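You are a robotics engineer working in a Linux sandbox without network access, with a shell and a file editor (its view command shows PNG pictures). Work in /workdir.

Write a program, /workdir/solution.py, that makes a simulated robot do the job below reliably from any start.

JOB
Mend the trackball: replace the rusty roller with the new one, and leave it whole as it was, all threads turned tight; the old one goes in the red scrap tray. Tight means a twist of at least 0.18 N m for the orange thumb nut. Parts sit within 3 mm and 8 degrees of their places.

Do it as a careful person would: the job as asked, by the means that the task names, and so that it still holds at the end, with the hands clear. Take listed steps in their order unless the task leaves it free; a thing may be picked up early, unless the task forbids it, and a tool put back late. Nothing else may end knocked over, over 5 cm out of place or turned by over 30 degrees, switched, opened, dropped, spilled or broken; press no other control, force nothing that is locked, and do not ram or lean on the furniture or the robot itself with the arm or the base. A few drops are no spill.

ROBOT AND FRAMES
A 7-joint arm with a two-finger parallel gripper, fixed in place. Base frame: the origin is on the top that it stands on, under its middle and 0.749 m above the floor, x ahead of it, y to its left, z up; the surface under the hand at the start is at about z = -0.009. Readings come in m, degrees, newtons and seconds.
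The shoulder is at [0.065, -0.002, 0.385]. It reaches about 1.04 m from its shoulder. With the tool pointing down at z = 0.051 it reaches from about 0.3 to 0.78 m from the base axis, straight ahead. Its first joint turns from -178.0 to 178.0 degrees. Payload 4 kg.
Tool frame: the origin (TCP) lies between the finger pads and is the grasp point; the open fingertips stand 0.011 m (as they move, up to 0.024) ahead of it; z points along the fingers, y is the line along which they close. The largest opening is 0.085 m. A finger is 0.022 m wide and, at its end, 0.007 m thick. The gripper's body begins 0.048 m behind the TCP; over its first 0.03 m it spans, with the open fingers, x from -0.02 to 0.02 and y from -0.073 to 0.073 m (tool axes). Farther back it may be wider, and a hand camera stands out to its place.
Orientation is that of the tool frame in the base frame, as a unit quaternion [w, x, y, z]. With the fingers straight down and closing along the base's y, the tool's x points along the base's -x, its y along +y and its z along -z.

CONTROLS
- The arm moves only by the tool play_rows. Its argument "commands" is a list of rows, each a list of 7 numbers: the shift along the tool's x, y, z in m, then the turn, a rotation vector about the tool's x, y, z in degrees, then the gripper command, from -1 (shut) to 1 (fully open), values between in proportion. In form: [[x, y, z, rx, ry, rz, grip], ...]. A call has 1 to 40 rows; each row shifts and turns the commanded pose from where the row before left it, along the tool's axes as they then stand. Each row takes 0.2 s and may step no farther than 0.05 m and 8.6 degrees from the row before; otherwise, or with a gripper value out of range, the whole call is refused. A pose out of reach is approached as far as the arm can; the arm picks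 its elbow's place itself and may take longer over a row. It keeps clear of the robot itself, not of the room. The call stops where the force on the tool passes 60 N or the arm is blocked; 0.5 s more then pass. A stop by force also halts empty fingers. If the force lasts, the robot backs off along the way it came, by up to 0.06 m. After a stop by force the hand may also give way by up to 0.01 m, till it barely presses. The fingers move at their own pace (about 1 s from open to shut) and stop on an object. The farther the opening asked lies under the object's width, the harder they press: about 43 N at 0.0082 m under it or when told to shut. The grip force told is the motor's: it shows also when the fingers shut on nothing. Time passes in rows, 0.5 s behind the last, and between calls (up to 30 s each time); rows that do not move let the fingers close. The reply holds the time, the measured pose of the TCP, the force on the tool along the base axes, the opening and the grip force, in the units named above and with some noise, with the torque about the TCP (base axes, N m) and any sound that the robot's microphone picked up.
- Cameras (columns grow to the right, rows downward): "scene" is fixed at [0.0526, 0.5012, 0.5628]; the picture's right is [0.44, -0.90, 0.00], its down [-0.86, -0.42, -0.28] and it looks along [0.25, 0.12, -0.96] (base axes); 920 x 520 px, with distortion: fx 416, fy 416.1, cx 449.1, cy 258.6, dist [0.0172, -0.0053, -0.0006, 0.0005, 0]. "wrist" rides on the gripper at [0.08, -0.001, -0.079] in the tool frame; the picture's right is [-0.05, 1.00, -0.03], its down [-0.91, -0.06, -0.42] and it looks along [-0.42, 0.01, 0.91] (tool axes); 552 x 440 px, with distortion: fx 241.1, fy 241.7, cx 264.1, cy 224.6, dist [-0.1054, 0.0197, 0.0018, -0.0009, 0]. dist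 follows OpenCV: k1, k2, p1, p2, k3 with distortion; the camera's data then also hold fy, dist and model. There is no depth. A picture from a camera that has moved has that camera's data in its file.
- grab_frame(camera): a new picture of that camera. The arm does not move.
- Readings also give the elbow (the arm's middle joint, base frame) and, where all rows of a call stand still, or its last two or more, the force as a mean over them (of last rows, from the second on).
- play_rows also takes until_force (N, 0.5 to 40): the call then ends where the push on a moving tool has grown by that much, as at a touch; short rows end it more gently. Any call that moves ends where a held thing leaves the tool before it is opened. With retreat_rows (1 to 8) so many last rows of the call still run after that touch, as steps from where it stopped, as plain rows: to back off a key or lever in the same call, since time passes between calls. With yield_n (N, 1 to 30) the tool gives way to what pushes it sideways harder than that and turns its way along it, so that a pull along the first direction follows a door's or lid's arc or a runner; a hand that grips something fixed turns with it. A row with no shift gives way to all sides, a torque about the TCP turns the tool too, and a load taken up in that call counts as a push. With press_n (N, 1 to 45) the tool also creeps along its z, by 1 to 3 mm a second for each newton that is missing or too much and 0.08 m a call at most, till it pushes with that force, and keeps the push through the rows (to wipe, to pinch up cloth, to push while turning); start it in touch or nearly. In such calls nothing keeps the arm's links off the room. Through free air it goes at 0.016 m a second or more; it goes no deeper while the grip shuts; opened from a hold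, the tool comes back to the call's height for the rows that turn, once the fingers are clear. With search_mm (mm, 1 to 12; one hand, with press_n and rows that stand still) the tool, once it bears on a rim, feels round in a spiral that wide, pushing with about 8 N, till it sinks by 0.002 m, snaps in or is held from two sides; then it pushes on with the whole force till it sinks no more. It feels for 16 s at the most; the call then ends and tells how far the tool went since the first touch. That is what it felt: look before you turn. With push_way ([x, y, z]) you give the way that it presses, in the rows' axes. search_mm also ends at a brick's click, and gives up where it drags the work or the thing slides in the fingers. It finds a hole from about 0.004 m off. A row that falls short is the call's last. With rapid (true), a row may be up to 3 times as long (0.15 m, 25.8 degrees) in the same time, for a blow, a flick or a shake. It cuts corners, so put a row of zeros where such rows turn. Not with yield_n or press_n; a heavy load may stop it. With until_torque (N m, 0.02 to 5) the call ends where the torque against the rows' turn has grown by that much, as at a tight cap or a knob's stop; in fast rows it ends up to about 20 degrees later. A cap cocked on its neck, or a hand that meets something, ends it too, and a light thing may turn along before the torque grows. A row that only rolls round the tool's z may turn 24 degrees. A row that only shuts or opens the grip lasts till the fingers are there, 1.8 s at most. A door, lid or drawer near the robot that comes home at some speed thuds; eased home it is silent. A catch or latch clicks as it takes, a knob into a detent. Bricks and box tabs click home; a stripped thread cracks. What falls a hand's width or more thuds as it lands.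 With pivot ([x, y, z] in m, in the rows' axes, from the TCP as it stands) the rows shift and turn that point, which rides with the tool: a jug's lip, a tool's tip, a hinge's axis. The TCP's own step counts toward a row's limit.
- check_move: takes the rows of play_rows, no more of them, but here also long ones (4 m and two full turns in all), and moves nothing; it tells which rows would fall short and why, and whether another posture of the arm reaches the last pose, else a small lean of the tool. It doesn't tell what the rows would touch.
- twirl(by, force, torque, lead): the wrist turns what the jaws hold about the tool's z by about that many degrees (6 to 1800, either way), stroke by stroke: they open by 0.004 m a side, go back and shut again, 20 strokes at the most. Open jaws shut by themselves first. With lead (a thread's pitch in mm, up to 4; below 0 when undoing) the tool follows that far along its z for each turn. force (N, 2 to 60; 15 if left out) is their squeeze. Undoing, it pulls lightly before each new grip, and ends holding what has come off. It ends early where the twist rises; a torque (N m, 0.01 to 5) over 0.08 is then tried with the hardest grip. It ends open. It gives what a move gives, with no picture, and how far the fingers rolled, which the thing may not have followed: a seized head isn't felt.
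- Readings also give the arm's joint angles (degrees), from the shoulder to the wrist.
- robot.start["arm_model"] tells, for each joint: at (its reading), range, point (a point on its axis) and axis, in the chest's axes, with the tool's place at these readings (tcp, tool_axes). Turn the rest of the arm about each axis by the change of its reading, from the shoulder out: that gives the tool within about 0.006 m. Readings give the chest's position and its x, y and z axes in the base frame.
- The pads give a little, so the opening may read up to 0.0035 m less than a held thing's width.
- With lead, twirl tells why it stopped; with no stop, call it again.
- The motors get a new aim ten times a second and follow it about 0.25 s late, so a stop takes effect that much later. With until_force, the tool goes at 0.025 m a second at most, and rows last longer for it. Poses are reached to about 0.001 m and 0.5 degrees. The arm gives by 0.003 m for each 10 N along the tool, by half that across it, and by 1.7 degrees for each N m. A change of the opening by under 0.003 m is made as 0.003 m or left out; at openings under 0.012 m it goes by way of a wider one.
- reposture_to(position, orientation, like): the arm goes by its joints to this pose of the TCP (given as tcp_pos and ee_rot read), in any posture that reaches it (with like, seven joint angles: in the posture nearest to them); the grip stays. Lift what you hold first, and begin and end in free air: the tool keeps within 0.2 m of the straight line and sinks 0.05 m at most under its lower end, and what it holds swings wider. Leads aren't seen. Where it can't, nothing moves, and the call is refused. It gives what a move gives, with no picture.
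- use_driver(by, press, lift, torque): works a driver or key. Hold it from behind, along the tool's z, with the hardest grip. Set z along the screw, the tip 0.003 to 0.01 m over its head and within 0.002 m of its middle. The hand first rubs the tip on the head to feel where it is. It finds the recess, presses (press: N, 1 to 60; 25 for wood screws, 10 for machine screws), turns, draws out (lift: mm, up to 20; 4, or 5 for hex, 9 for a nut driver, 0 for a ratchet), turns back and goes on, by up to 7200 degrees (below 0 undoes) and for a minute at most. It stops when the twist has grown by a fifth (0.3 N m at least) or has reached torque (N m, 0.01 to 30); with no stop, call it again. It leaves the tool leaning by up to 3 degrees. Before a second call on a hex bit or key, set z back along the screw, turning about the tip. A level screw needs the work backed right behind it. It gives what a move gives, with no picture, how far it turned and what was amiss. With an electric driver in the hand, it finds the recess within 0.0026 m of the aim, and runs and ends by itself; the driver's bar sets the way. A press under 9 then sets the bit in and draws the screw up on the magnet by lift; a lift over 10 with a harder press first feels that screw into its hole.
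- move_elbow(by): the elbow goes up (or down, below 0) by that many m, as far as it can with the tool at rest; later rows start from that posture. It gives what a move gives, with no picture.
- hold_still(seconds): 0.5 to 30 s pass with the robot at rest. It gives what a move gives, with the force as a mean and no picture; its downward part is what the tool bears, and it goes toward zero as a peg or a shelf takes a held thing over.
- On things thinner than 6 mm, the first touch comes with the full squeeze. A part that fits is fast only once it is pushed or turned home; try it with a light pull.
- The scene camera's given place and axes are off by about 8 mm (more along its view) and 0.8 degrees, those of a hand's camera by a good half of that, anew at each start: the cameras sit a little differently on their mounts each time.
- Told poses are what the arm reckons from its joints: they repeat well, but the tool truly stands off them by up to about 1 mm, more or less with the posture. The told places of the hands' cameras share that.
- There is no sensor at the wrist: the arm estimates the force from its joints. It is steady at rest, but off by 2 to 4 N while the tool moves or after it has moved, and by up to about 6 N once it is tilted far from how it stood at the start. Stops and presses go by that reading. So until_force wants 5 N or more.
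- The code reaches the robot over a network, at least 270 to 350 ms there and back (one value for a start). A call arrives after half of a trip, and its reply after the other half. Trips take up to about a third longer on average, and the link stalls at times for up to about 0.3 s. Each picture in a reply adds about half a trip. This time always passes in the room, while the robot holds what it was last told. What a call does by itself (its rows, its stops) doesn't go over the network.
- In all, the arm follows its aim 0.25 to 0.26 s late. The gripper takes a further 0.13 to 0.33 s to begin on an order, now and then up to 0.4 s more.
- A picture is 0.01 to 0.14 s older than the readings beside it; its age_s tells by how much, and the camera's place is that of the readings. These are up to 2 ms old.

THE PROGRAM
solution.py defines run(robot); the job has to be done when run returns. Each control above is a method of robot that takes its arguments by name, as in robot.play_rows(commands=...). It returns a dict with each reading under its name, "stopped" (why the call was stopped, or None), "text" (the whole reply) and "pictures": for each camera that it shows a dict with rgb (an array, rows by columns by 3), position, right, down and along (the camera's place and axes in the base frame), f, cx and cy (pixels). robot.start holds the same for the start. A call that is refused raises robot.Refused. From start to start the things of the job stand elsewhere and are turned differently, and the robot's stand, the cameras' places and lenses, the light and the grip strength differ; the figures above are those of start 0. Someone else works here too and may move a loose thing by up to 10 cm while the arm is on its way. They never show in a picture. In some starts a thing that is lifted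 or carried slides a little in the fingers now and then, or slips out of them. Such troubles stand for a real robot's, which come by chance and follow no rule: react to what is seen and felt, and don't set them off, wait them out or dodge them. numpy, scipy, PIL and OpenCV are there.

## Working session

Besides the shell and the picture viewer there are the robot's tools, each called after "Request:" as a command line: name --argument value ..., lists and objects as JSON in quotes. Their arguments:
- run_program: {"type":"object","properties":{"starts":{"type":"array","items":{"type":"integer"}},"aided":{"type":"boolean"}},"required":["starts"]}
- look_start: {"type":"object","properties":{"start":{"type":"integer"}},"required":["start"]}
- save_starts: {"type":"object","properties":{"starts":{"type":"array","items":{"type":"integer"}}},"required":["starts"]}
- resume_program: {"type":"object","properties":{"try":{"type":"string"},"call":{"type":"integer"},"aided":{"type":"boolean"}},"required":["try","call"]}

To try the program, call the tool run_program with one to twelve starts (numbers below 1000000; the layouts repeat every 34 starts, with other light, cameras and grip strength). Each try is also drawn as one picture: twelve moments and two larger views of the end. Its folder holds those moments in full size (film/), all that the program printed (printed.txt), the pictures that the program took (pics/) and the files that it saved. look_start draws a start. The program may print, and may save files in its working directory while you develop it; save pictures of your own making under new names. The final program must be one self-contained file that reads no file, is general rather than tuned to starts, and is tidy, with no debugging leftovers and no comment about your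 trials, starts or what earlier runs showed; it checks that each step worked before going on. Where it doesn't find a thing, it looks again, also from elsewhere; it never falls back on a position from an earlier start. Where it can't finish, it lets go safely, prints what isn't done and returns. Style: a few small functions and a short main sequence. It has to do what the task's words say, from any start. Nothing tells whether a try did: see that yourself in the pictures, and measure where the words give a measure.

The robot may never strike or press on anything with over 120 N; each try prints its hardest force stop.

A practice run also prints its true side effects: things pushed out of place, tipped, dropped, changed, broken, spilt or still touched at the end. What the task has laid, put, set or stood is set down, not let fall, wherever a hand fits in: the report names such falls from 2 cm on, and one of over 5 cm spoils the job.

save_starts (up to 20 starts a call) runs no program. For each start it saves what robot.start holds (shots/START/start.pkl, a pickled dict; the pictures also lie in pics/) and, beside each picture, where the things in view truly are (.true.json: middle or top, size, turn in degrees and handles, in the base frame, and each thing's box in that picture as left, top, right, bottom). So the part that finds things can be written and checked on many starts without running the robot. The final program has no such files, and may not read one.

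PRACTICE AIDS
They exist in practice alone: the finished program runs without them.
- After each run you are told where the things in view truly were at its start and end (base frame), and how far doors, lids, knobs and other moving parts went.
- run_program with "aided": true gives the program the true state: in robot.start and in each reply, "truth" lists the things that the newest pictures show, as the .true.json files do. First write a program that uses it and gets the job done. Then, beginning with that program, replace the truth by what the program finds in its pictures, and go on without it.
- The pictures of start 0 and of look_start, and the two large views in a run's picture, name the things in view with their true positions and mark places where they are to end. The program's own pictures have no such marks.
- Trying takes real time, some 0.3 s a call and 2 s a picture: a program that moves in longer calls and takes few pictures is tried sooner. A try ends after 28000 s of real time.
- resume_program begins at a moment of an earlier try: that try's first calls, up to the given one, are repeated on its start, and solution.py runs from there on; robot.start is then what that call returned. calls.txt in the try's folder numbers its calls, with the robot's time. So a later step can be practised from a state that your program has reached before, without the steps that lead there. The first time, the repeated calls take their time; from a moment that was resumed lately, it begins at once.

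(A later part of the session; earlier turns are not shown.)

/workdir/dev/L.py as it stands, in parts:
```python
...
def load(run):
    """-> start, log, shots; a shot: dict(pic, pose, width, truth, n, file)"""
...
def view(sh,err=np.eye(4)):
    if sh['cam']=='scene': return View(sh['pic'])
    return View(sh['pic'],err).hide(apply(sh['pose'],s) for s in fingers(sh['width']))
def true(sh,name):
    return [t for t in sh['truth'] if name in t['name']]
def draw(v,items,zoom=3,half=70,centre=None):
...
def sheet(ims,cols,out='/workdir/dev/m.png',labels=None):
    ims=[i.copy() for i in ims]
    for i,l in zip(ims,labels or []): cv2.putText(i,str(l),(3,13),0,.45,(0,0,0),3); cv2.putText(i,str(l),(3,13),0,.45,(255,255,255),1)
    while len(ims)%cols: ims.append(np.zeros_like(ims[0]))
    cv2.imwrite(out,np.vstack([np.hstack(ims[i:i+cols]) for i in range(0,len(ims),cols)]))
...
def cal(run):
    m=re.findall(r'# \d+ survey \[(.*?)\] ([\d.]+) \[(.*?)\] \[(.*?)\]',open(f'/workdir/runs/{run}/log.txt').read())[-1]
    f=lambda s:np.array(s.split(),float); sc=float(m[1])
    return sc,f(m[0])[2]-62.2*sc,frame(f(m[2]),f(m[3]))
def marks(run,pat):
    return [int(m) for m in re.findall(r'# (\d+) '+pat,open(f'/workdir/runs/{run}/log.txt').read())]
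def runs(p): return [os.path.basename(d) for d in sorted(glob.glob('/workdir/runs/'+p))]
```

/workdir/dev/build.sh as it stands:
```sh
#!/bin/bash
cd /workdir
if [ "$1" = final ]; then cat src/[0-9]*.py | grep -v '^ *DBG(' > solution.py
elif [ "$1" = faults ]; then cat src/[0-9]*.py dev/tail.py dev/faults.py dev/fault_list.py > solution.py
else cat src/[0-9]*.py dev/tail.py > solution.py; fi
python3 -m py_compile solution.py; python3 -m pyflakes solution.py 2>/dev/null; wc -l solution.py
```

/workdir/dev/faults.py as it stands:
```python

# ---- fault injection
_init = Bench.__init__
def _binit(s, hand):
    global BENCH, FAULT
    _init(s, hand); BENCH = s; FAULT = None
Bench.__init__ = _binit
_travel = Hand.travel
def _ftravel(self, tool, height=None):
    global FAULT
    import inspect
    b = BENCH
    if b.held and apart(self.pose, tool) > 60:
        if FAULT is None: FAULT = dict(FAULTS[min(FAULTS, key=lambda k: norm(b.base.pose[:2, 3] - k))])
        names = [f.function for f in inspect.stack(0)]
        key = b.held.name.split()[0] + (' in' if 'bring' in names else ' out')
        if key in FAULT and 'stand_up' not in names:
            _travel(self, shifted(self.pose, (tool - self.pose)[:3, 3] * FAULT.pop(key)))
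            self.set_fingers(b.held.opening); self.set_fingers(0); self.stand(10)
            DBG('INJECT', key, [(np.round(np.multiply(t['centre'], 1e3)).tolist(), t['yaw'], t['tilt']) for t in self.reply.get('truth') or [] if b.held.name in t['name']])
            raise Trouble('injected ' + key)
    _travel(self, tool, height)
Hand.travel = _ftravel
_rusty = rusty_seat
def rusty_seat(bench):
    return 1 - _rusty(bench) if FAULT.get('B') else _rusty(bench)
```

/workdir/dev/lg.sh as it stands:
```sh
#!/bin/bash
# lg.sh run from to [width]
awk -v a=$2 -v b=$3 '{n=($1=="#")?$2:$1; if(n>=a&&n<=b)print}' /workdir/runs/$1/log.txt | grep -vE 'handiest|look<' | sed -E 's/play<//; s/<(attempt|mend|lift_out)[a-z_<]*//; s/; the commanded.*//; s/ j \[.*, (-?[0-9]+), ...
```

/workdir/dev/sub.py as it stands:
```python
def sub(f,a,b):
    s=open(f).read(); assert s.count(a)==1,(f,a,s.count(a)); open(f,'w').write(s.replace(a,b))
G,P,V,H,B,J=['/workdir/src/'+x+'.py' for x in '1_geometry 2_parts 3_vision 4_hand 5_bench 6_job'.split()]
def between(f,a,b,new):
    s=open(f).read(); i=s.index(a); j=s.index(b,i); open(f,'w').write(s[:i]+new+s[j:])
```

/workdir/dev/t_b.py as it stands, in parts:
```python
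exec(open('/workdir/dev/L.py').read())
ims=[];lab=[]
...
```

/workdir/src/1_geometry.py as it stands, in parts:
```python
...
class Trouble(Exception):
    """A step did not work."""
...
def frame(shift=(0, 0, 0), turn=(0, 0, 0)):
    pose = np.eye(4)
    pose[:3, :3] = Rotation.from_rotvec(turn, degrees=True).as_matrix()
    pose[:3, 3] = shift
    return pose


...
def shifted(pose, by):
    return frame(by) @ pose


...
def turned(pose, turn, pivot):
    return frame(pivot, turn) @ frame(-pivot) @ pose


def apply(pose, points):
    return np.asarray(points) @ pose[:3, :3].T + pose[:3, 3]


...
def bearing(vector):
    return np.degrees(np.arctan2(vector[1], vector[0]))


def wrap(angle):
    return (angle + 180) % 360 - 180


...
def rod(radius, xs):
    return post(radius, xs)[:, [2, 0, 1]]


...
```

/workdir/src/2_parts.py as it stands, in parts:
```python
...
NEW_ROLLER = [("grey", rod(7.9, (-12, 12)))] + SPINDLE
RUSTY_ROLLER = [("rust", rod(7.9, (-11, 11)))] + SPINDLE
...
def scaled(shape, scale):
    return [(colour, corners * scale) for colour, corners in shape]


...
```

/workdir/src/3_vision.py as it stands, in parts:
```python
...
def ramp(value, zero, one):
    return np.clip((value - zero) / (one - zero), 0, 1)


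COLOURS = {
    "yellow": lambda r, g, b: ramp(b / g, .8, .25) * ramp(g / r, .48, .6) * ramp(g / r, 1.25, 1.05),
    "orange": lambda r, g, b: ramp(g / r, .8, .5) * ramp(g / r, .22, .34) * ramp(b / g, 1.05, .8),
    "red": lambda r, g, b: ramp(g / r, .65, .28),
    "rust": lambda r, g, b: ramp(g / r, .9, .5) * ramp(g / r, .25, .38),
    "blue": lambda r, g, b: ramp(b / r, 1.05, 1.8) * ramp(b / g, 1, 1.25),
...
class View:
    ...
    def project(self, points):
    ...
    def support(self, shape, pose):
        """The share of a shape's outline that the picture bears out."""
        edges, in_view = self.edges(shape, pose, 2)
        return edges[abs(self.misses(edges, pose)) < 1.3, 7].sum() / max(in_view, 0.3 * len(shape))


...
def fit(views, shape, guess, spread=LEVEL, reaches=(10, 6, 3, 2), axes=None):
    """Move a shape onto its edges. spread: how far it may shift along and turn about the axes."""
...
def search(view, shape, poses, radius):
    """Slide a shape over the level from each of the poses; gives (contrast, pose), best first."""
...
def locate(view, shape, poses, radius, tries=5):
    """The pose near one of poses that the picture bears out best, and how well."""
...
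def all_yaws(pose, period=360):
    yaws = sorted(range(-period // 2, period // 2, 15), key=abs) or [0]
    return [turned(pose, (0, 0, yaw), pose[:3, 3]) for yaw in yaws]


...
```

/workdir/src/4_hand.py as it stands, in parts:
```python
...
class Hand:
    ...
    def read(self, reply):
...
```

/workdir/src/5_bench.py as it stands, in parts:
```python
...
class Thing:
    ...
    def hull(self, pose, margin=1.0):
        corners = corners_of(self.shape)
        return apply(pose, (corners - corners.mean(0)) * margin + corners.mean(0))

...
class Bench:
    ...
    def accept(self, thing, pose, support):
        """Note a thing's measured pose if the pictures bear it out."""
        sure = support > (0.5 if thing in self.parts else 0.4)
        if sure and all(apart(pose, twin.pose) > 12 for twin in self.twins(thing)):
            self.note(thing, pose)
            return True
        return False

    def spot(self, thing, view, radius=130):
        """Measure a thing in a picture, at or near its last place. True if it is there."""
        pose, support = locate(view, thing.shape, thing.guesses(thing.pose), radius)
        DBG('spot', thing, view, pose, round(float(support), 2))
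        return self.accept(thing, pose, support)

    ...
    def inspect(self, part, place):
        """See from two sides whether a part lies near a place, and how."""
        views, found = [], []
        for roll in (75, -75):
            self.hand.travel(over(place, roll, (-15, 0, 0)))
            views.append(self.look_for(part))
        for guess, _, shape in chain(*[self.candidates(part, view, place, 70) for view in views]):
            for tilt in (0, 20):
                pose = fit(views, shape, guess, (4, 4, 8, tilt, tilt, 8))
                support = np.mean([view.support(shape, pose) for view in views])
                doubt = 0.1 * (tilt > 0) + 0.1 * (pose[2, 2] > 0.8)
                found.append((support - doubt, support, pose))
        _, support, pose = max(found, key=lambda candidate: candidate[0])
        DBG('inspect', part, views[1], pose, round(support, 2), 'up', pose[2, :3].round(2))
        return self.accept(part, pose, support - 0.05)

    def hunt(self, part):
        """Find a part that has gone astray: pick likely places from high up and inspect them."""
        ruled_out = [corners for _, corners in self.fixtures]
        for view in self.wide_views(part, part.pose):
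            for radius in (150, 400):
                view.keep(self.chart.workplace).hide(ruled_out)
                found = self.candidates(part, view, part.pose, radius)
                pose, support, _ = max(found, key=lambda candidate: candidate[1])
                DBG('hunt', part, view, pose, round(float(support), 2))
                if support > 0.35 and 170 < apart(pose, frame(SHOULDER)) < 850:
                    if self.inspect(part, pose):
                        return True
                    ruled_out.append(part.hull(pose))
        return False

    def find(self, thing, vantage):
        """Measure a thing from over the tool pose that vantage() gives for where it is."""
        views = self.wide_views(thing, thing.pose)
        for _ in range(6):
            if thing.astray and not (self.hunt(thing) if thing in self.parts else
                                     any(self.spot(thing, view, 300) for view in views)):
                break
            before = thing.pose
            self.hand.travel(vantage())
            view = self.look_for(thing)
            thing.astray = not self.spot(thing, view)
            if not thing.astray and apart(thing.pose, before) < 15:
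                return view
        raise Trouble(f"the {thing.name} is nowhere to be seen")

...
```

View /workdir/dev/m.png

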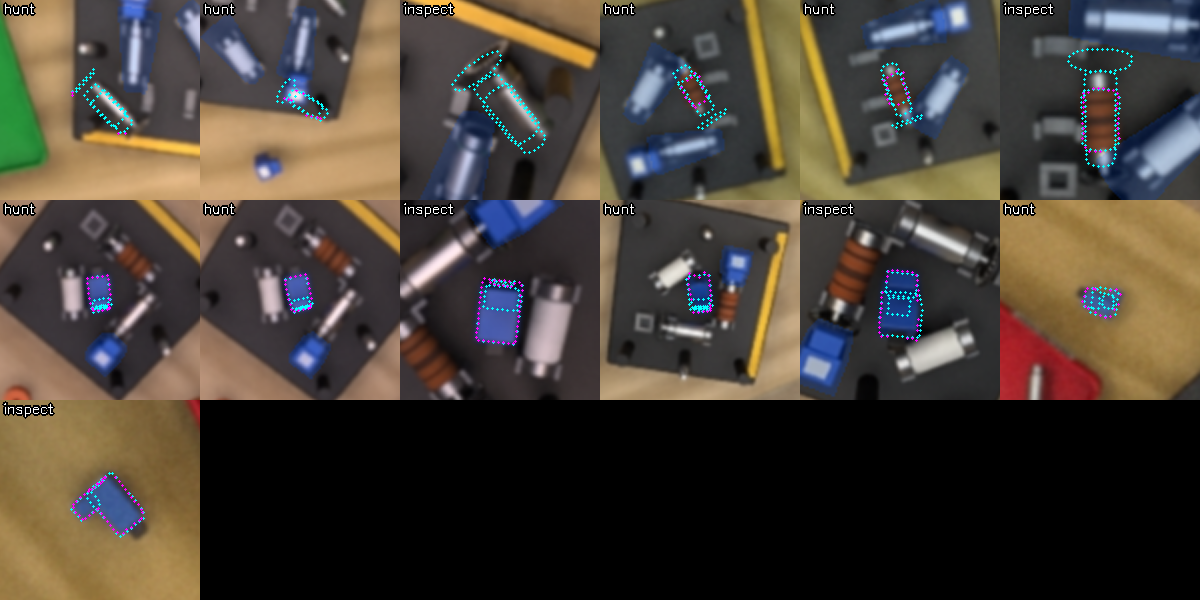

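```bash
cd /workdir; python3 - <<'E'
exec(open('dev/sub.py').read())
sub(B,"return self.accept(part, pose, support - 0.05)","return self.accept(part, pose, support)")
sub(B,'''                    if self.inspect(part, pose):
                        return True
                    ruled_out.append(part.hull(pose))
        return False
''','''                    if self.inspect(part, pose):
                        return
                    ruled_out.append(part.hull(pose))
        raise Trouble(f"the {part.name} is nowhere to be seen")
''')
sub(B,'''            if thing.astray and not (self.hunt(thing) if thing in self.parts else
                                     any(self.spot(thing, view, 300) for view in views)):
                break
''','''            if thing.astray and thing in self.parts:
                return self.hunt(thing)
            if thing.astray and not any(self.spot(thing, view, 300) for view in views):
                break
''')
E
cat > dev/fault_list.py <<'E'
FAULTS = {
 (331, 329): {'B': 1, 'new in': .05, 'sensor in': .05, 'ball in': .1, 'thumb in': .3},   # 1
 (329, 279): {'new in': .4, 'sensor in': .2, 'cover in': .9},  # 8
 (291, -400): {'B': 1, 'sensor in': .1, 'ball in': .5},  # 10
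 (404, 360): {'cover out': .15, 'rusty out': .1, 'new in': .5, 'sensor in': .3},  # 11
 (230, 452): {'rusty out': .0, 'new in': .15, 'sensor in': .15, 'cover in': .6, 'thumb in': .1},  # 13
 (467, 26): {'rusty out': .95, 'new in': .95, 'sensor in': .0, 'thumb in': .6},  # 14
}
E
dev/build.sh faults
cat > dev/ev.sh <<'E'
#!/bin/bash
for r in "$@"; do echo == $r; grep '  #' /workdir/runs/$r/log.txt | grep -E 'INJECT|TROUBLE|hunt|inspect|stand_up' | grep -v 'TROUBLE inj' | sed -E 's/^  # //; s/, /,/g; s/\.0([],])/\1/g' | cut -c1-125 | head -${N:-20}; done
E
chmod +x dev/ev.sh
```

```text
1458 solution.py
```

Request:
run_program --starts '[1,8,10,11,13,14]' --aided true

```text
start 1: the program ran to its end; ended at 768 s after 265 calls; force stops 0; side effects: none; picture: runs/023_start1/film.png
truly, at the start (base frame, m): trackball base middle [0.331, 0.329, 0.031], turned 129.0 degrees; new roller middle [0.251, 0.146, 0.014], turned 82.0 degrees; red ball middle [0.331, 0.329, 0.048], turned 129.0 degrees; trackball cover middle [0.331, 0.329, 0.062], turned 129.0 degrees; orange thumb nut middle [0.368, 0.284, 0.063], turned 129.0 degrees; orange thumb nut middle [0.295, 0.373, 0.063], turned 129.0 degrees; scrap top [0.382, 0.697, -0.002], turned 54.0 degrees; spares tray middle [0.211, 0.147, 0.005], turned 82.0 degrees
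truly, at the end (base frame, m): trackball base middle [0.343, 0.577, 0.052], turned 150.0 degrees; new roller middle [0.21, 0.155, 0.008], turned 104.0 degrees; steel roller middle [0.391, 0.687, 0.008], turned -127.0 degrees; idler roller middle [0.316, 0.57, 0.041], turned 106.0 degrees; red ball middle [0.236, 0.509, 0.023], turned 134.0 degrees; trackball cover middle [0.235, 0.505, 0.004], turned 30.0 degrees; optical sensor middle [0.325, 0.62, 0.055], turned 150.0 degrees; optical sensor middle [0.395, 0.508, 0.001], turned -126.0 degrees; orange thumb nut middle [0.162, 0.347, 0.002], turned 171.0 degrees; orange thumb nut middle [0.424, 0.428, 0.002], turned 120.0 degrees; rusty roller middle [0.353, 0.605, 0.051], turned 151.0 degrees; scrap top [0.39, 0.71, -0.002], turned 52.0 degrees; red scrap tray middle [0.39, 0.71, 0.009], turned 52.0 degrees; trackball leaflet middle [-0.012, 0.487, 0.127], turned 75.0 degrees; red lead plug middle [0.037, 0.745, 0.0], turned 75.0 degrees; yellow lead plug middle [0.066, 0.8, -0.001], turned 53.0 degrees
put_in, try 1: injected new in
put_in, try 2: something lies where the new roller was to be set down
put_in, try 3: something lies where the new roller was to be set down
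put_in, try 4: something lies where the new roller was to be set down
put_in, try 5: something lies where the new roller was to be set down
Stopped, as put_in keeps failing. Not done: swap the roller, close it again.
calls 265 real 842 cpu 28

start 8: the program ran to its end; ended at 666 s after 229 calls; force stops 0; side effects: none; picture: runs/023_start8/film.png
truly, at the start (base frame, m): trackball base middle [0.329, 0.279, 0.032], turned 31.0 degrees; new roller middle [0.208, 0.123, 0.014], turned 49.0 degrees; red ball middle [0.329, 0.28, 0.048], turned 31.0 degrees; trackball cover middle [0.329, 0.279, 0.063], turned 31.0 degrees; orange thumb nut middle [0.279, 0.25, 0.064], turned 31.0 degrees; orange thumb nut middle [0.38, 0.309, 0.064], turned 31.0 degrees; scrap top [0.572, 0.557, -0.001], turned 31.0 degrees; spares tray middle [0.175, 0.146, 0.006], turned 49.0 degrees
truly, at the end (base frame, m): trackball base middle [0.329, 0.279, 0.032], turned 31.0 degrees; new roller middle [0.207, 0.246, 0.004], turned 96.0 degrees; steel roller middle [0.301, 0.267, 0.027], turned 121.0 degrees; idler roller middle [0.336, 0.308, 0.027], turned -14.0 degrees; red ball middle [0.371, 0.491, 0.023], turned 60.0 degrees; trackball cover middle [0.372, 0.491, 0.004], turned 0.0 degrees; optical sensor middle [0.25, 0.378, 0.011], turned 60.0 degrees; optical sensor middle [0.285, 0.295, 0.033], turned 121.0 degrees; orange thumb nut middle [0.464, 0.338, 0.002], turned -88.0 degrees; orange thumb nut middle [0.503, 0.402, 0.002], turned -87.0 degrees; rusty roller middle [0.548, 0.568, 0.009], turned 89.0 degrees; scrap top [0.573, 0.557, -0.001], turned 31.0 degrees; spares tray middle [0.175, 0.146, 0.006], turned 49.0 degrees; trackball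 leaflet middle [0.104, 0.529, 0.127], turned 53.0 degrees
put_in, try 1: injected new in
put_in, try 2: something is in the way at the new roller
put_in, try 3: something is in the way at the new roller
put_in, try 4: something is in the way at the new roller
put_in, try 5: something is in the way at the new roller
Stopped, as put_in keeps failing. Not done: swap the roller, close it again.
calls 229 real 635 cpu 48

start 10: the program ran to its end; ended at 597 s after 214 calls; force stops 0; side effects: none; picture: runs/023_start10/film.png
truly, at the start (base frame, m): trackball base middle [0.291, -0.4, 0.038], turned 83.0 degrees; new roller middle [0.309, -0.771, 0.02], turned 71.0 degrees; red ball middle [0.291, -0.4, 0.054], turned 83.0 degrees; trackball cover middle [0.291, -0.4, 0.068], turned 83.0 degrees; orange thumb nut middle [0.284, -0.458, 0.07], turned 83.0 degrees; orange thumb nut middle [0.299, -0.342, 0.07], turned 83.0 degrees; scrap top [0.162, -0.2, 0.004], turned 92.0 degrees; red scrap tray middle [0.162, -0.2, 0.013], turned 92.0 degrees; trackball leaflet middle [-0.061, -0.545, 0.133], turned 102.0 degrees
truly, at the end (base frame, m): trackball base middle [0.291, -0.4, 0.038], turned 83.0 degrees; new roller middle [0.309, -0.771, 0.02], turned 71.0 degrees; steel roller middle [0.284, -0.429, 0.032], turned 173.0 degrees; idler roller middle [0.273, -0.377, 0.032], turned 38.0 degrees; red ball middle [0.165, -0.56, 0.029], turned 105.0 degrees; trackball cover middle [0.165, -0.56, 0.01], turned 135.0 degrees; optical sensor middle [0.325, -0.368, 0.039], turned 83.0 degrees; optical sensor middle [0.301, -0.27, 0.017], turned 135.0 degrees; orange thumb nut middle [0.326, -0.55, 0.007], turned -156.0 degrees;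 orange thumb nut middle [0.157, -0.394, 0.007], turned -165.0 degrees; rusty roller middle [0.321, -0.4, 0.032], turned 83.0 degrees; scrap top [0.162, -0.2, 0.004], turned 92.0 degrees; red scrap tray middle [0.162, -0.2, 0.013], turned 92.0 degrees; spares tray middle [0.27, -0.762, 0.011], turned 71.0 degrees; trackball leaflet middle [-0.061, -0.545, 0.133], turned 102.0 degrees
scrap, try 1: something is in the way at the rusty roller
scrap, try 2: the fingers missed the rusty roller
scrap, try 3: something is in the way at the rusty roller
scrap, try 4: the fingers missed the rusty roller
scrap, try 5: something is in the way at the rusty roller
Stopped, as scrap keeps failing. Not done: swap the roller, close it again.
calls 214 real 579 cpu 21

start 11: the program ran to its end; ended at 720 s after 243 calls; force stops 0; side effects: tb roller worn was dropped, not set down; picture: runs/023_start11/film.png
truly, at the start (base frame, m): trackball base middle [0.404, 0.36, 0.032], turned 152.0 degrees; new roller middle [0.656, 0.405, 0.012], turned -155.0 degrees; red ball middle [0.404, 0.36, 0.049], turned 152.0 degrees; trackball cover middle [0.404, 0.36, 0.065], turned 152.0 degrees; orange thumb nut middle [0.459, 0.331, 0.066], turned 152.0 degrees; orange thumb nut middle [0.348, 0.39, 0.066], turned 152.0 degrees; scrap top [0.103, 0.275, -0.005], turned -171.0 degrees; red scrap tray middle [0.103, 0.275, 0.005], turned -171.0 degrees; trackball leaflet middle [0.468, 0.016, 0.124], turned -166.0 degrees
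truly, at the end (base frame, m): trackball base middle [0.403, 0.361, 0.032], turned 152.0 degrees; new roller middle [0.656, 0.405, 0.012], turned -155.0 degrees; steel roller middle [0.429, 0.342, 0.025], turned -118.0 degrees; idler roller middle [0.373, 0.353, 0.025], turned 107.0 degrees; red ball middle [0.289, 0.213, 0.022], turned 105.0 degrees; trackball cover middle [0.29, 0.213, 0.002], turned -30.0 degrees; optical sensor middle [0.553, 0.32, 0.009], turned -150.0 degrees; optical sensor middle [0.412, 0.312, 0.033], turned -118.0 degrees; orange thumb nut middle [0.512, 0.248, -0.001], turned 120.0 degrees; orange thumb nut middle [0.442, 0.191, -0.001], turned 135.0 degrees; rusty roller middle [0.387, 0.382, 0.017], turned 158.0 degrees; scrap top [0.103, 0.275, -0.005], turned -171.0 degrees; spares tray middle [0.679, 0.368, 0.003], turned -155.0 degrees; red scrap tray middle [0.103, 0.275, 0.005], turned -171.0 degrees; trackball leaflet middle [0.468, 0.016, 0.124], turned -166.0 degrees
take_off, try 1: injected cover out
scrap, try 1: injected rusty out
scrap, try 2: something is in the way at the rusty roller
scrap, try 3: something is in the way at the rusty roller
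scrap, try 4: something is in the way at the rusty roller
scrap, try 5: something is in the way at the rusty roller
Stopped, as scrap keeps failing. Not done: swap the roller, close it again.
calls 243 real 693 cpu 52

start 13: the program ran to its end; ended at 888 s after 281 calls; force stops 0; side effects: none; picture: runs/023_start13/film.png
truly, at the start (base frame, m): trackball base middle [0.23, 0.452, 0.03], turned -151.0 degrees; new roller middle [0.521, 0.6, 0.013], turned -136.0 degrees; red ball middle [0.23, 0.452, 0.046], turned -151.0 degrees; trackball cover middle [0.23, 0.452, 0.06], turned -151.0 degrees; orange thumb nut middle [0.28, 0.479, 0.062], turned -151.0 degrees; orange thumb nut middle [0.18, 0.425, 0.062], turned -151.0 degrees; scrap top [0.048, 0.295, -0.002], turned -156.0 degrees; red scrap tray middle [0.048, 0.295, 0.007], turned -156.0 degrees
truly, at the end (base frame, m): trackball base middle [0.23, 0.451, 0.03], turned -151.0 degrees; new roller middle [0.503, 0.625, 0.008], turned -133.0 degrees; steel roller middle [0.257, 0.462, 0.025], turned -61.0 degrees; idler roller middle [0.223, 0.423, 0.025], turned 164.0 degrees; red ball middle [0.45, 0.394, 0.022], turned -120.0 degrees; trackball cover middle [0.451, 0.395, 0.004], turned 45.0 degrees; optical sensor middle [0.329, 0.561, 0.01], turned -120.0 degrees; optical sensor middle [0.272, 0.434, 0.031], turned -61.0 degrees; orange thumb nut middle [0.366, 0.495, 0.001], turned 86.0 degrees; orange thumb nut middle [0.29, 0.334, 0.001], turned 77.0 degrees; rusty roller middle [0.058, 0.315, 0.008], turned -97.0 degrees; scrap top [0.048, 0.295, -0.002], turned -156.0 degrees; spares tray middle [0.558, 0.573, 0.004], turned -139.0 degrees
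scrap, try 1: injected rusty out
put_in, try 1: injected new in
put_in, try 2: something is in the way at the new roller
put_in, try 3: something is in the way at the new roller
put_in, try 4: the fingers missed the new roller
put_in, try 5: something is in the way at the new roller
Stopped, as put_in keeps failing. Not done: swap the roller, close it again.
calls 281 real 790 cpu 102

start 14: the program ran to its end; ended at 657 s after 222 calls; force stops 0; side effects: tb roller worn was dropped, not set down; picture: runs/023_start14/film.png
truly, at the start (base frame, m): trackball base middle [0.467, 0.026, 0.029], turned -6.0 degrees; new roller middle [0.236, -0.131, 0.012], turned 14.0 degrees; red ball middle [0.467, 0.026, 0.045], turned -6.0 degrees; trackball cover middle [0.467, 0.026, 0.06], turned -6.0 degrees; orange thumb nut middle [0.41, 0.032, 0.061], turned -6.0 degrees; orange thumb nut middle [0.524, 0.02, 0.061], turned -6.0 degrees; scrap top [0.818, 0.038, -0.003], turned -2.0 degrees; spares tray middle [0.223, -0.094, 0.003], turned 14.0 degrees
truly, at the end (base frame, m): trackball base middle [0.467, 0.025, 0.029], turned -7.0 degrees; new roller middle [0.236, -0.131, 0.012], turned 14.0 degrees; steel roller middle [0.439, 0.032, 0.024], turned 83.0 degrees; idler roller middle [0.49, 0.043, 0.024], turned -52.0 degrees; red ball middle [0.649, -0.06, 0.021], turned 17.0 degrees; trackball cover middle [0.653, -0.056, 0.002], turned -90.0 degrees; optical sensor middle [0.391, -0.127, 0.009], turned -15.0 degrees; optical sensor middle [0.443, 0.064, 0.031], turned 83.0 degrees; orange thumb nut middle [0.459, -0.107, 0.0], turned -173.0 degrees; orange thumb nut middle [0.615, 0.089, 0.0], turned -113.0 degrees;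 rusty roller middle [0.794, 0.005, 0.007], turned -3.0 degrees; scrap top [0.822, 0.037, -0.003], turned -3.0 degrees; red scrap tray middle [0.822, 0.037, 0.007], turned -3.0 degrees; trackball leaflet middle [0.47, 0.268, 0.125], turned 10.0 degrees; red lead plug middle [0.734, 0.365, -0.001], turned 6.0 degrees; spares tray middle [0.223, -0.094, 0.003], turned 14.0 degrees
scrap, try 1: injected rusty out
scrap, try 2: something is in the way at the rusty roller
scrap, try 3: the fingers missed the rusty roller
scrap, try 4: the fingers missed the rusty roller
scrap, try 5: something is in the way at the rusty roller
Stopped, as scrap keeps failing. Not done: swap the roller, close it again.
calls 222 real 615 cpu 51
```

```bash
cd /workdir; N=7 dev/ev.sh 023_start1 023_start8 023_start10 023_start11 023_start14; N=14 dev/ev.sh 023_start13; for s in 10 8; do n=$(grep -m1 'in the way' runs/023_start$s/log.txt | awk '{print $2}'); awk -v a=$((n-5)) -v b=$n '{k=($1=="#")?$2:$1; if(k>=a&&k<=b)print}' runs/023_start$s/log.txt | grep -v look | sed -E 's/; the comm.*//; s/, /,/g' | cut -c1-190; done
```

```text
== 023_start1
199 INJECT new in [([210,155,8],104,164)] 
203 hunt new roller 0.91 at [390.7,49.2,17.8] y69 err [180.7,-105.8,9.8] dy-35 tilt164
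207 inspect new roller 0.4 up [0.12 0.   0.99] at [393.5,11,-2.6] y159 err [183.5,-144,-10.6] dy55 tilt164
207 hunt new roller 0.45 at [375.2,359.3,49.8] y-50 err [165.2,204.3,41.8] dy-154 tilt164
211 inspect new roller 0.53 up [0.12 0.   0.99] at [333.3,291.6,23.9] y44 err [123.3,136.6,15.9] dy-60 tilt164
225 TROUBLE something lies where the new roller was to be set down 
234 TROUBLE something lies where the new roller was to be set down 
== 023_start8
184 INJECT new in [([207,246,4],96,90)] 
188 hunt new roller 0.62 at [215.1,245.3,32.3] y92 err [8.1,-0.7,28.3] dy-4 tilt90
192 inspect new roller 0.72 up [0.12 0.   0.99] at [205.9,245,5.4] y96 err [-1.1,-1,1.4] dy0 tilt90
195 TROUBLE something is in the way at the new roller 
199 hunt new roller 0.95 at [204.8,244,4.3] y93 err [-2.2,-2,0.3] dy-3 tilt90
203 inspect new roller 0.71 up [0.12 0.   0.99] at [205.7,244.9,5.4] y96 err [-1.3,-1.1,1.4] dy0 tilt90
206 TROUBLE something is in the way at the new roller 
== 023_start10
166 TROUBLE something is in the way at the rusty roller 
174 inspect rusty roller 0.53 up [0.65 0.11 0.75] at [217.8,-402.3,80.1] y-2 err [-103.2,-2.3,48.1] dy-85 tilt0
178 stand_up [56,39,inf] 
183 TROUBLE the fingers missed the rusty roller 
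193 TROUBLE something is in the way at the rusty roller 
201 inspect rusty roller 0.52 up [0.64 0.3  0.71] at [217.2,-402.3,78.8] y-3 err [-103.8,-2.3,46.8] dy-86 tilt0
201 stand_up [61,47,inf] 
== 023_start11
122 INJECT cover out [([390,345,78],153,17)] 
126 hunt cover 0.4 at [387.9,347.5,47.5] y-26 err [-2.1,2.5,-30.5] dy-179 tilt17
130 inspect cover 0.92 up [0.01 0.29 0.96] at [390.2,344.9,77.9] y-27 err [0.2,-0.1,-0.1] dy180 tilt17
195 INJECT rusty out [([387,382,17],158,24)] 
199 hunt rusty roller 0.93 at [388.1,381.4,15.6] y158 err [1.1,-0.6,-1.4] dy-0 tilt24
203 inspect rusty roller 0.84 up [0.12 0.   0.99] at [394.9,378.9,22.2] y-22 err [7.9,-3.1,5.2] dy180 tilt24
206 TROUBLE something is in the way at the rusty roller 
== 023_start14
163 INJECT rusty out [([788,6,7],-3,77)] 
167 hunt rusty roller 0.63 at [785,7.2,16.3] y-4 err [-3,1.2,9.3] dy-1 tilt77
171 inspect rusty roller 0.57 up [0.12 0.   0.99] at [762,-10.7,-0.4] y-91 err [-26,-16.7,-7.4] dy-88 tilt77
175 TROUBLE something is in the way at the rusty roller 
179 hunt rusty roller 0.69 at [656,-58.1,2.3] y-32 err [-138,-63.1,-4.7] dy-29 tilt79
183 inspect rusty roller 0.53 up [ 0.67 -0.12  0.74] at [651.7,-51.7,23] y-80 err [-142.3,-56.7,16] dy-77 tilt79
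187 stand_up [291,357,inf] 
== 023_start13
163 INJECT rusty out [([214,474,25],-151,0)] 
167 hunt rusty roller 1.0 at [210.6,474.1,48.9] y-151 err [-3.4,0.1,23.9] dy-0 tilt0
171 inspect rusty roller 0.85 up [0.12 0.   0.99] at [213.1,473.8,24.7] y-151 err [-0.9,-0.2,-0.3] dy-0 tilt0
200 INJECT new in [([498,624,8],-145,55)] 
204 hunt new roller 0.73 at [498.8,625.5,2.9] y-145 err [0.8,1.5,-5.1] dy-0 tilt55
208 inspect new roller 0.58 up [0.12 0.   0.99] at [496.5,623.6,7.2] y-145 err [-1.5,-0.4,-0.8] dy0 tilt55
211 TROUBLE something is in the way at the new roller 
215 hunt new roller 0.71 at [494.7,621.2,16.9] y-146 err [-3.3,-2.8,8.9] dy-1 tilt55
219 inspect new roller 0.6 up [0.12 0.   0.99] at [501.2,631.9,3] y40 err [3.2,7.9,-5] dy-175 tilt55
223 TROUBLE something is in the way at the new roller 
227 hunt new roller 0.69 at [495.4,618.8,16.9] y-141 err [-4.6,-3.2,9.9] dy2 tilt45
231 inspect new roller 0.59 up [0.12 0.   0.99] at [502.3,631.2,5.6] y42 err [2.3,9.2,-1.4] dy-175 tilt45
236 TROUBLE the fingers missed the new roller 
240 hunt new roller 0.59 at [432.7,740.2,16.9] y149 err [-67.3,118.2,9.9] dy-78 tilt45
161 t460 play<set_fingers<reach_for<lift_out 1  [306.2,-273.7,149.9] F [-0.12,1.7,1.18] T 0.13 w60.8 j [-61,42,-20,104,16,52,-13]
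  # 161 handiest rusty roller 138 lean 10 roll 55 
162 t464 play<travel<_ftravel<find 14  [288.8,-427.4,150.1] F [-0.33,0.23,0.49] T -0.02 w60.8 j [-72,41,-21,106,40,33,16]
  # 163 spot trackball 0.85 at [291.9,-400.1,8.1] y83 err [0.9,-0.1,-29.9] dy-0 tilt0
  # 163 handiest rusty roller 138 lean 10 roll 55 
164 t467 play<travel<_ftravel<take 5  [288.0,-427.0,150.4] F [-0.4,-0.3,0.9] T -0.03 w28.9 j [-73,41,-22,106,39,33,17]
165 t471 play<settle<take<lift_out 3 {'until_force': 15} [289.3,-421.6,74.4] F [0.8,-0.8,1.0] T 0.17 w28.9 j [-66,49,-13,108,46,22,8]
166 t473 play<feel<take<lift_out<scrap 6 {'until_force': 12} [289.0,-423.7,53.4] F [0.2,3.1,3.2] T 0.16 w28.9 j [-64,52,-10,108,48,19,6] stopped in row 6: the force on the tool changed by as
  # 166 TROUBLE something is in the way at the rusty roller 
  # 166 STEP scrap rusty roller 
191 t522 play<travel<_ftravel<inspect 24  [201.4,245.7,144.4] F [1.5,-1.81,0.31] T -0.02 w60.1 j [74,28,18,137,-28,18,-48]
  # 192 inspect new roller 0.72 up [0.12 0.   0.99] at [205.9,245.0,5.4] y96 err [-1.1,-1.0,1.4] dy0 tilt90
  # 192 handiest new roller 18 lean 13 roll 37 
193 t536 play<travel<_ftravel<take 20  [205.6,244.8,144.2] F [-0.4,-1.1,0.2] T -0.14 w28.9 j [64,33,-3,126,14,34,17]
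194 t540 play<settle<take<lift_out 4 {'until_force': 15} [205.3,252.8,55.2] F [0.9,-1.6,1.9] T 0.15 w28.9 j [67,48,1,125,17,20,12]
195 t543 play<feel<take<lift_out<take_off 8 {'until_force': 12} [205.2,246.3,28.0] F [0.2,0.2,3.8] T -0.12 w28.9 j [68,52,2,126,18,15,12] stopped in row 8: the force on the tool changed by a
  # 195 TROUBLE something is in the way at the new roller 
  # 195 STEP put_in new roller 
```

```bash
cd /workdir; cat > dev/t_c.py <<'E'
exec(open('/workdir/dev/L.py').read())
cases=[]
for run in runs('02[123]*'):
    st,log,shots=load(run); sc,tz,err=cal(run)
    ns=marks(run,'spot new roller')[-1:]+[n-k for n in marks(run,'inspect (?:new|rusty) roller') for k in (0,2)]
    for s in shots:
        if s['n'] in ns:
            for name in ('new roller','rusty roller'):
                for t in true(s,name):
                    p=np.multiply(t['centre'],1e3); b=true(s,'trackball base')
                    if norm(p[:2]-s['pose'][:2,3])<45 and not (b and norm(np.multiply(b[0]['centre'],1e3)[:2]-p[:2])<100):
                        cases.append(dict(run=run,n=s['n'],sh=s,err=err,sc=sc,tz=tz,p=p,yaw=t['yaw'],name=name,tilt=t['tilt']))
pickle.dump(cases,open('dev/rollers.pkl','wb'))
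print([(c['run'][2:].replace('start',''),c['n'],c['name'][0],round(c['p'][2]-c['tz'])) for c in cases])
E
python3 dev/t_c.py; cat > dev/t_d.py <<'E'
exec(open('/workdir/dev/L.py').read())
cases=pickle.load(open('dev/rollers.pkl','rb')); ims=[];lab=[]
for i in map(int,sys.argv[1:]):
    c=cases[i]; v=view(c['sh'],c['err']); sh=scaled(NEW_ROLLER if c['name'][0]=='n' else RUSTY_ROLLER,c['sc'])
    P=frame(c['p'],(0,0,c['yaw']))@frame(turn=(0,-7*(c['tilt']>2),0))@frame((-3.85,0,0))
    P=fit([v],sh,P,reaches=(3,2))
    ims+=[draw(v,[],4,40,v.project(c['p'])),draw(v,[(sh,P)],4,40,v.project(c['p']))]; lab+=[i,round(v.support(sh,P),2)]
sheet(ims,4,labels=lab)
E
```

```text
[('1_2', 173, 'n', 20), ('1_29', 175, 'n', 21), ('1_30', 190, 'n', 21), ('1_340', 177, 'n', 21), ('1_4', 176, 'n', 20), ('1_445', 173, 'n', 19), ('1_658', 182, 'n', 19), ('1_7', 189, 'n', 19), ('2_10', 183, 'n', 20), ('2_8', 189, 'r', 11), ('2_8', 191, 'r', 11), ('2_8', 213, 'n', 20), ('2_9', 211, 'n', 20), ('3_1', 189, 'n', 20), ('3_13', 191, 'n', 20), ('3_13', 206, 'n', 15), ('3_13', 208, 'n', 15), ('3_13', 217, 'n', 15), ('3_13', 219, 'n', 15), ('3_13', 229, 'n', 14), ('3_13', 231, 'n', 14), ('3_13', 275, 'n', 14), ('3_13', 277, 'n', 14), ('3_14', 169, 'r', 15), ('3_14', 171, 'r', 15), ('3_8', 175, 'n', 20), ('3_8', 190, 'n', 10), ('3_8', 192, 'n', 10), ('3_8', 201, 'n', 10), ('3_8', 203, 'n', 10), ('3_8', 212, 'n', 10), ('3_8', 214, 'n', 10), ('3_8', 223, 'n', 10), ('3_8', 225, 'n', 10)]
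```

```bash
cd /workdir; python3 dev/t_d.py 8 6 15 16 26 27 10 23
```

```text
(no output)
```

View /workdir/dev/m.png

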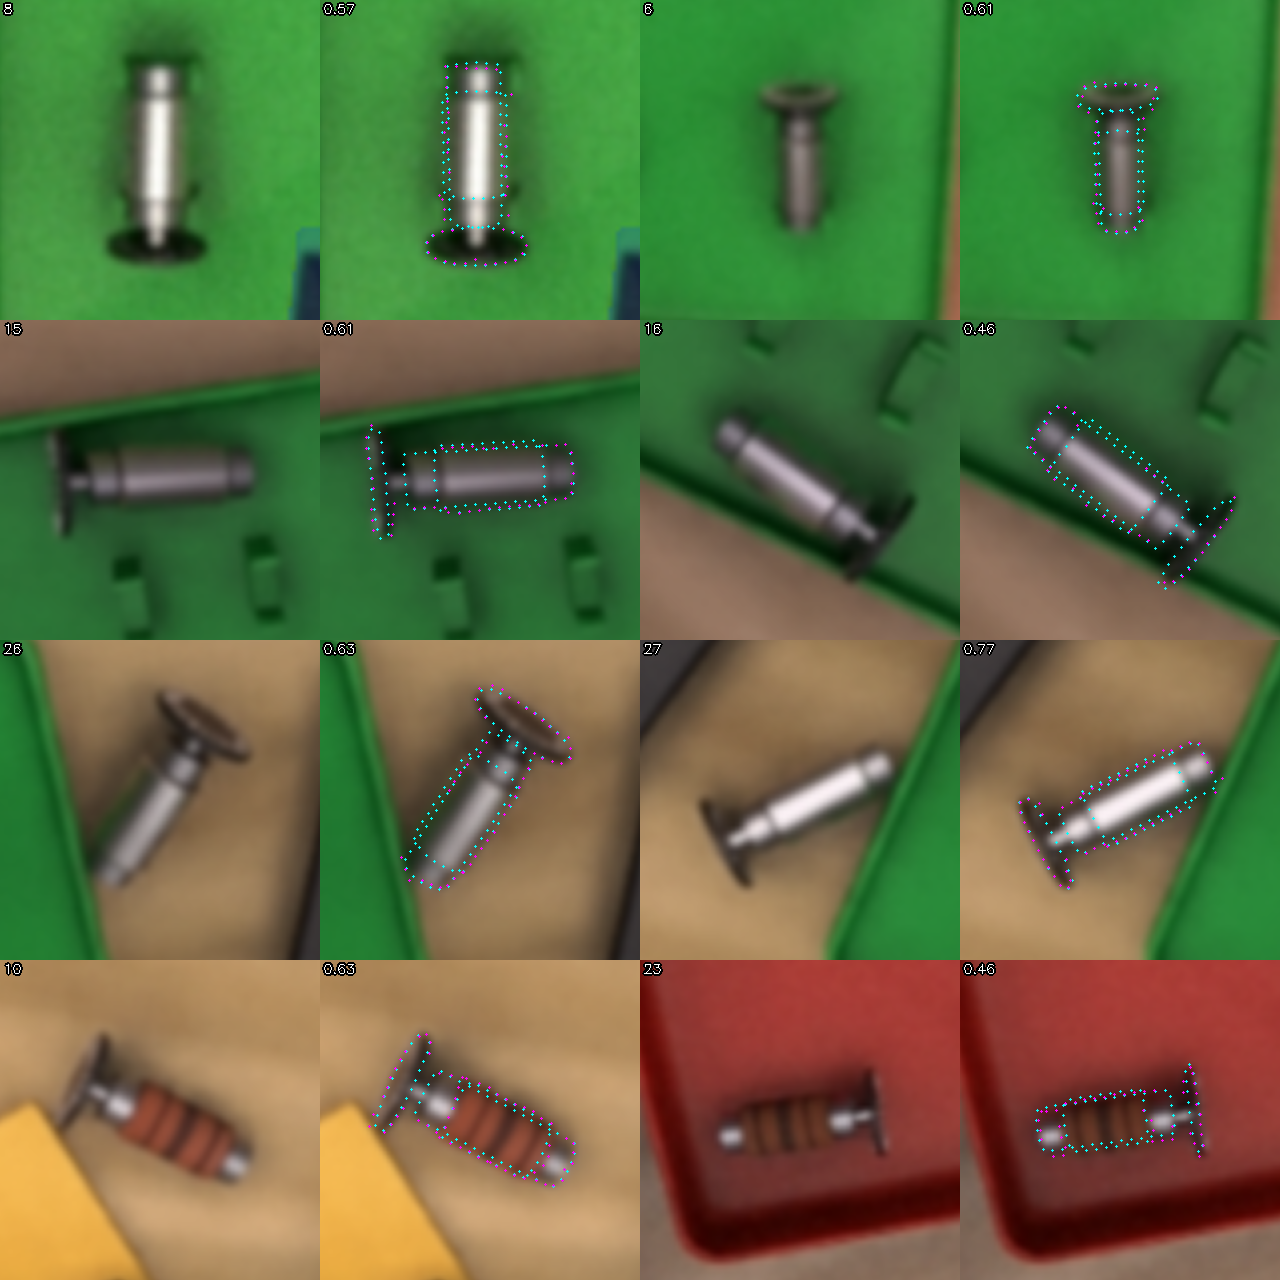

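```bash
cd /workdir; sed -i "s/runs('02\[123\]\*')/runs('02[123]*')+runs('020*')+runs('01[89]*')/; s/^print(.*/print(len(cases))/" dev/t_c.py; python3 dev/t_c.py; cat > dev/t_e.py <<'E'
exec(open('/workdir/dev/L.py').read())
cases=pickle.load(open('dev/rollers.pkl','rb'))
COLOURS['dull']=lambda r,g,b: ramp(np.log(b),5.6,3.6)
W=("grey", rod(12.7, (25.4, 27.2)))
body=("grey",np.r_[rod(7.9,(-12,12)),rod(6.3,(-19.5,19.5))])
def gl(r,a=-18.7,b=20): return ("not dull",rod(r,(a,b)))
models={'old':NEW_ROLLER,'body':[body,W],'gleam2.5':[gl(2.5),body,W],'gleam3':[gl(3),body,W],'gleam3.5':[gl(3.5),body,W],
 'gl_taper':[("not dull",np.r_[rod(3.3,(-12,12)),rod(2.5,(-18.7,18.7)),rod(1,[24])]),body,W],
 'darkW':[gl(3),body,("dark",W[1])]}
for name,m in models.items():
    R=[]
    for c in cases:
        if c['name'][0]!='n': continue
        v=view(c['sh'],c['err']); sh=scaled(m,c['sc'])
        T=frame(c['p'],(0,0,c['yaw']))@frame(turn=(0,-7*(c['tilt']>2),0))@frame((-3.85*c['sc'],0,0))
        g=turned(shifted(T,(6,-5,0)),(0,0,37),T[:3,3])
        P,s=locate(v,sh,all_yaws(g),70)
        F=max(v.support(sh,fit([v],sh,turned(T@frame((dx,0,0)),(0,0,180),apply(T,(dx,0,0))))) for dx in (0,4,8))
        d=inv(T)@P; R.append((c['tilt']>2,s,s-F,d[0,3],d[1,3],wrap(bearing(d[:,0])),search(v,sh,[T],20)[0][0]))
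    R=np.array(R)
    for k in (0,1):
        r=R[R[:,0]==k]; print('%-9s'%name,k,len(r),'sup %.2f/%.2f'%(r[:,1].min(),r[:,1].mean()),'gap %.2f/%.2f'%(r[:,2].min(),r[:,2].mean()),'ax %.1f+-%.1f'%(r[:,3].mean(),r[:,3].std()),'lat %.1f'%r[:,4].std(),'yaw %.1f'%r[:,5].std(),'con %.2f'%r[:,6].min())
E
python3 dev/t_e.py
```

```text
49
old       0 28 sup 0.60/0.73 gap 0.06/0.21 ax -0.3+-0.5 lat 0.8 yaw 1.2 con 0.35
old       1 16 sup 0.41/0.61 gap 0.05/0.19 ax 0.1+-0.9 lat 1.7 yaw 2.7 con 0.24
body      0 28 sup 0.61/0.75 gap 0.05/0.21 ax -0.3+-0.5 lat 0.8 yaw 0.9 con 0.35
body      1 16 sup 0.39/0.62 gap 0.05/0.21 ax 0.0+-1.0 lat 1.7 yaw 2.4 con 0.24
gleam2.5  0 28 sup 0.72/0.79 gap 0.16/0.22 ax -0.3+-0.6 lat 0.8 yaw 0.6 con 0.35
gleam2.5  1 16 sup 0.13/0.62 gap -0.33/0.09 ax 0.0+-0.9 lat 0.9 yaw 5.9 con 0.15
gleam3    0 28 sup 0.57/0.76 gap 0.13/0.23 ax -0.2+-0.6 lat 0.8 yaw 1.0 con 0.35
gleam3    1 16 sup 0.13/0.59 gap -0.37/0.08 ax -0.0+-0.9 lat 1.2 yaw 5.2 con 0.14
gleam3.5  0 28 sup 0.59/0.71 gap 0.11/0.19 ax -0.2+-0.6 lat 0.8 yaw 0.7 con 0.35
gleam3.5  1 16 sup 0.13/0.54 gap -0.35/0.05 ax -0.1+-0.9 lat 1.4 yaw 5.9 con 0.13
gl_taper  0 28 sup 0.61/0.74 gap 0.13/0.22 ax -0.3+-0.6 lat 0.8 yaw 0.7 con 0.33
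gl_taper  1 16 sup 0.07/0.56 gap -0.41/0.05 ax -0.2+-0.9 lat 2.1 yaw 12.8 con 0.14
darkW     0 28 sup 0.56/0.73 gap 0.11/0.20 ax -0.9+-1.1 lat 0.8 yaw 0.8 con 0.32
darkW     1 16 sup 0.15/0.64 gap -0.31/0.15 ax -0.4+-0.7 lat 1.4 yaw 6.7 con 0.17
```

```bash
cd /workdir; python3 - <<'E'
exec(open('dev/sub.py').read())
between('dev/t_e.py','def gl(','for name,m','''COLOURS['g2']=lambda r,g,b: ramp(np.ptp([r,g,b],axis=0)/(np.max([r,g,b],axis=0)+30),.55,.1)
COLOURS['g3']=lambda r,g,b: ramp(np.ptp([r,g,b],axis=0),100,5)
def gl(r,a=18.7): return ("not dull",rod(r,(-a,a))-[0,0,.1])
def col(m,c): return [(c if k=='grey' else k,p) for k,p in m]
models={'g2':[gl(2),body,W],'g2.5':[gl(2.5),body,W],'g2.2/18':[gl(2.2,18),body,W],'g2.2/19.4':[gl(2.2,19.4),body,W],'rel':col([gl(2.2),body,W],'g2'),'wide':col([gl(2.2),body,W],'g3'),
'2W':[gl(2.2),body,W,("not bright",W[1]-[0,0,.1])]}
''')
E
python3 dev/t_e.py
```

```text
g2        0 28 sup 0.67/0.78 gap 0.13/0.21 ax -0.3+-0.6 lat 0.7 yaw 0.5 con 0.35
g2        1 16 sup 0.52/0.67 gap 0.07/0.17 ax -0.1+-0.9 lat 1.2 yaw 0.8 con 0.24
g2.5      0 28 sup 0.65/0.78 gap 0.14/0.22 ax -0.3+-0.6 lat 0.8 yaw 0.7 con 0.35
g2.5      1 16 sup 0.55/0.70 gap 0.09/0.18 ax -0.1+-0.8 lat 1.3 yaw 0.9 con 0.24
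g2.2/18   0 28 sup 0.70/0.77 gap 0.12/0.21 ax -0.3+-0.5 lat 0.8 yaw 0.8 con 0.35
g2.2/18   1 16 sup 0.54/0.69 gap 0.08/0.18 ax 0.0+-0.9 lat 1.2 yaw 0.8 con 0.24
g2.2/19.4 0 28 sup 0.71/0.79 gap 0.15/0.22 ax -0.3+-0.6 lat 0.8 yaw 0.6 con 0.35
g2.2/19.4 1 16 sup 0.51/0.70 gap 0.06/0.19 ax -0.1+-0.8 lat 1.2 yaw 0.8 con 0.24
rel       0 28 sup 0.69/0.77 gap 0.08/0.21 ax -0.1+-0.5 lat 0.8 yaw 0.8 con 0.40
rel       1 16 sup 0.49/0.67 gap 0.04/0.15 ax -0.3+-1.1 lat 1.2 yaw 1.3 con 0.31
wide      0 28 sup 0.71/0.78 gap 0.17/0.23 ax -0.3+-0.6 lat 0.8 yaw 0.6 con 0.29
wide      1 16 sup 0.47/0.68 gap 0.06/0.20 ax -0.1+-0.8 lat 1.2 yaw 1.2 con 0.21
2W        0 28 sup 0.54/0.70 gap 0.13/0.23 ax -0.6+-0.8 lat 0.8 yaw 0.4 con 0.35
2W        1 16 sup 0.41/0.63 gap 0.11/0.23 ax -0.1+-0.8 lat 1.2 yaw 0.9 con 0.24
```

```bash
cd /workdir; python3 - <<'E'
import re,glob,collections
d=collections.defaultdict(list)
for f in sorted(glob.glob('runs/02[123]*/log.txt')):
    L=[l for l in open(f) if not l.startswith('  #') and ' F [' in l]
    for a,b in zip(L,L[1:]):
        if ' play<lift_out' in b:
            z=lambda l:float(re.search(r'\[(.*?)\] F',l)[1].split(',')[2])
            w=float(re.search(r' w([\d.]+)',b)[1]); k='ball' if w>40 else 'nut' if w>21 else 'sens/roll' if w>12 else 'cover'
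            d[k].append(round(z(b)-z(a),1))
            if z(b)-z(a)<12.6: print(f,b[:130])
for k,v in d.items(): print(k,len(v),sorted(v)[:8],max(v))
E
```

```text
nut 61 [14.4, 14.6, 14.6, 14.6, 14.6, 14.6, 14.6, 14.7] 15.9
cover 33 [14.5, 14.6, 14.8, 14.9, 14.9, 15.1, 15.1, 15.2] 16.2
ball 30 [14.2, 14.3, 14.3, 14.4, 14.4, 14.5, 14.5, 14.6] 15.6
sens/roll 63 [13.5, 14.6, 14.6, 14.6, 14.7, 14.7, 14.7, 14.8] 16.0
```

```bash
cd /workdir; dev/lg.sh 023_start1 213 225 140 | cut -c1-140 | head -9;  dev/lg.sh 023_start1 260 270 140
```

```text
213 t618 settle<take 3 {'until_force': 15} [331.8,289.4,70.6] F [-0.7,1.1,1.6] T 0.07 w28.9 j 20,-11
214 t620 settle<take 2  [330.6,289.1,69.2] F [0.6,1.9,1.6] T 0.0 w28.9 j 19,-11
215 t622 feel<take 7 {'until_force': 12} [331.1,289.4,39.2] F [1.4,-0.9,1.3] T -0.07 w28.9 j 15,-11
216 t624 set_fingers<take 1  [330.8,289.5,39.2] F [0.19,-0.21,1.1] T -0.16 w16.1 j 15,-12
217 t626 lift_out<take_off<bring 5  [330.9,288.4,54.6] F [-1.7,-0.2,-9.0] T -0.05 w16.1 j 18,-11
218 t631 travel<_ftravel<wide_views 23  [366.4,308.5,329.6] F [-1.4,-0.16,-6.17] T -0.01 w16.1 j 65,83
220 t638 travel<_ftravel<wide_views 29  [303.0,357.6,330.2] F [0.13,0.1,-6.8] T 0.0 w16.1 j 64,-91
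  # 221 spot_for 22 
222 t644 travel<_ftravel<set_down 22  [215.4,283.7,143.8] F [-2.4,0.8,-6.1] T -0.05 w16.1 j 23,-11
  # 260 grasp new roller [-0.1  0.  -5.7] [ 0. -0.  0.] 0.0 0.12 at [359.1,534.5,134.1] y59 err [149.1,379.5,126.1] dy-45 tilt164
261 t762 settle<lower<set_down 4 {'until_force': 15} [356.7,533.9,64.1] F [0.0,2.2,-4.1] T 0.0 w16.1 j 51,-8 STOP 4: force
262 t764 feel<let_go 31 {'until_force': 7} [357.0,535.0,64.2] F [0.4,0.5,-1.8] T -0.03 w16.1 j 51,-8 STOP 3: force
263 t765 set_fingers<release<let_go 1  [357.0,534.8,64.5] F [0.17,0.53,0.85] T 0.09 w28.9 j 50,-8
264 t766 release<let_go 3  [357.1,535.1,89.2] F [0.7,1.0,1.4] T -0.09 w28.9 j 53,-8
265 t768 rise<let_go 3  [356.8,534.2,143.7] F [0.9,0.8,0.9] T -0.09 w28.9 j 58,-8
```

```bash
cd /workdir; python3 - <<'E'
import re,glob,collections
d=collections.defaultdict(list)
for f in sorted(glob.glob('runs/02[123]*/log.txt')):
    L=[l for l in open(f) if not l.startswith('  #') and ' F [' in l]
    for a,b in zip(L,L[1:]):
        if ' play<lift_out' in b and 'take' in a.split()[2].split('<'):
            z=lambda l:float(re.search(r' F \[(.*?)\]',l)[1].split(',')[2])
            w=float(re.search(r' w([\d.]+)',b)[1]); k='ball' if w>40 else 'nut' if w>21 else 'sens/roll' if w>12 else 'cover'
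            d[k].append(round(z(b)-z(a),1))
for k,v in d.items(): print(k,len(v),sorted(v)[:8],max(v))
E
```

```text
cover 33 [-3.8, -3.6, -3.0, -2.9, -2.8, -2.8, -2.7, -2.6] 0.0
ball 30 [-5.1, -5.0, -4.5, -4.4, -4.3, -4.3, -4.2, -4.0] -0.4
sens/roll 43 [-10.1, -4.3, -3.9, -3.7, -3.6, -3.5, -3.5, -3.3] 0.4
nut 21 [-4.3, -2.2, -2.1, -2.0, -2.0, -1.8, -1.8, -1.6] -0.0
```

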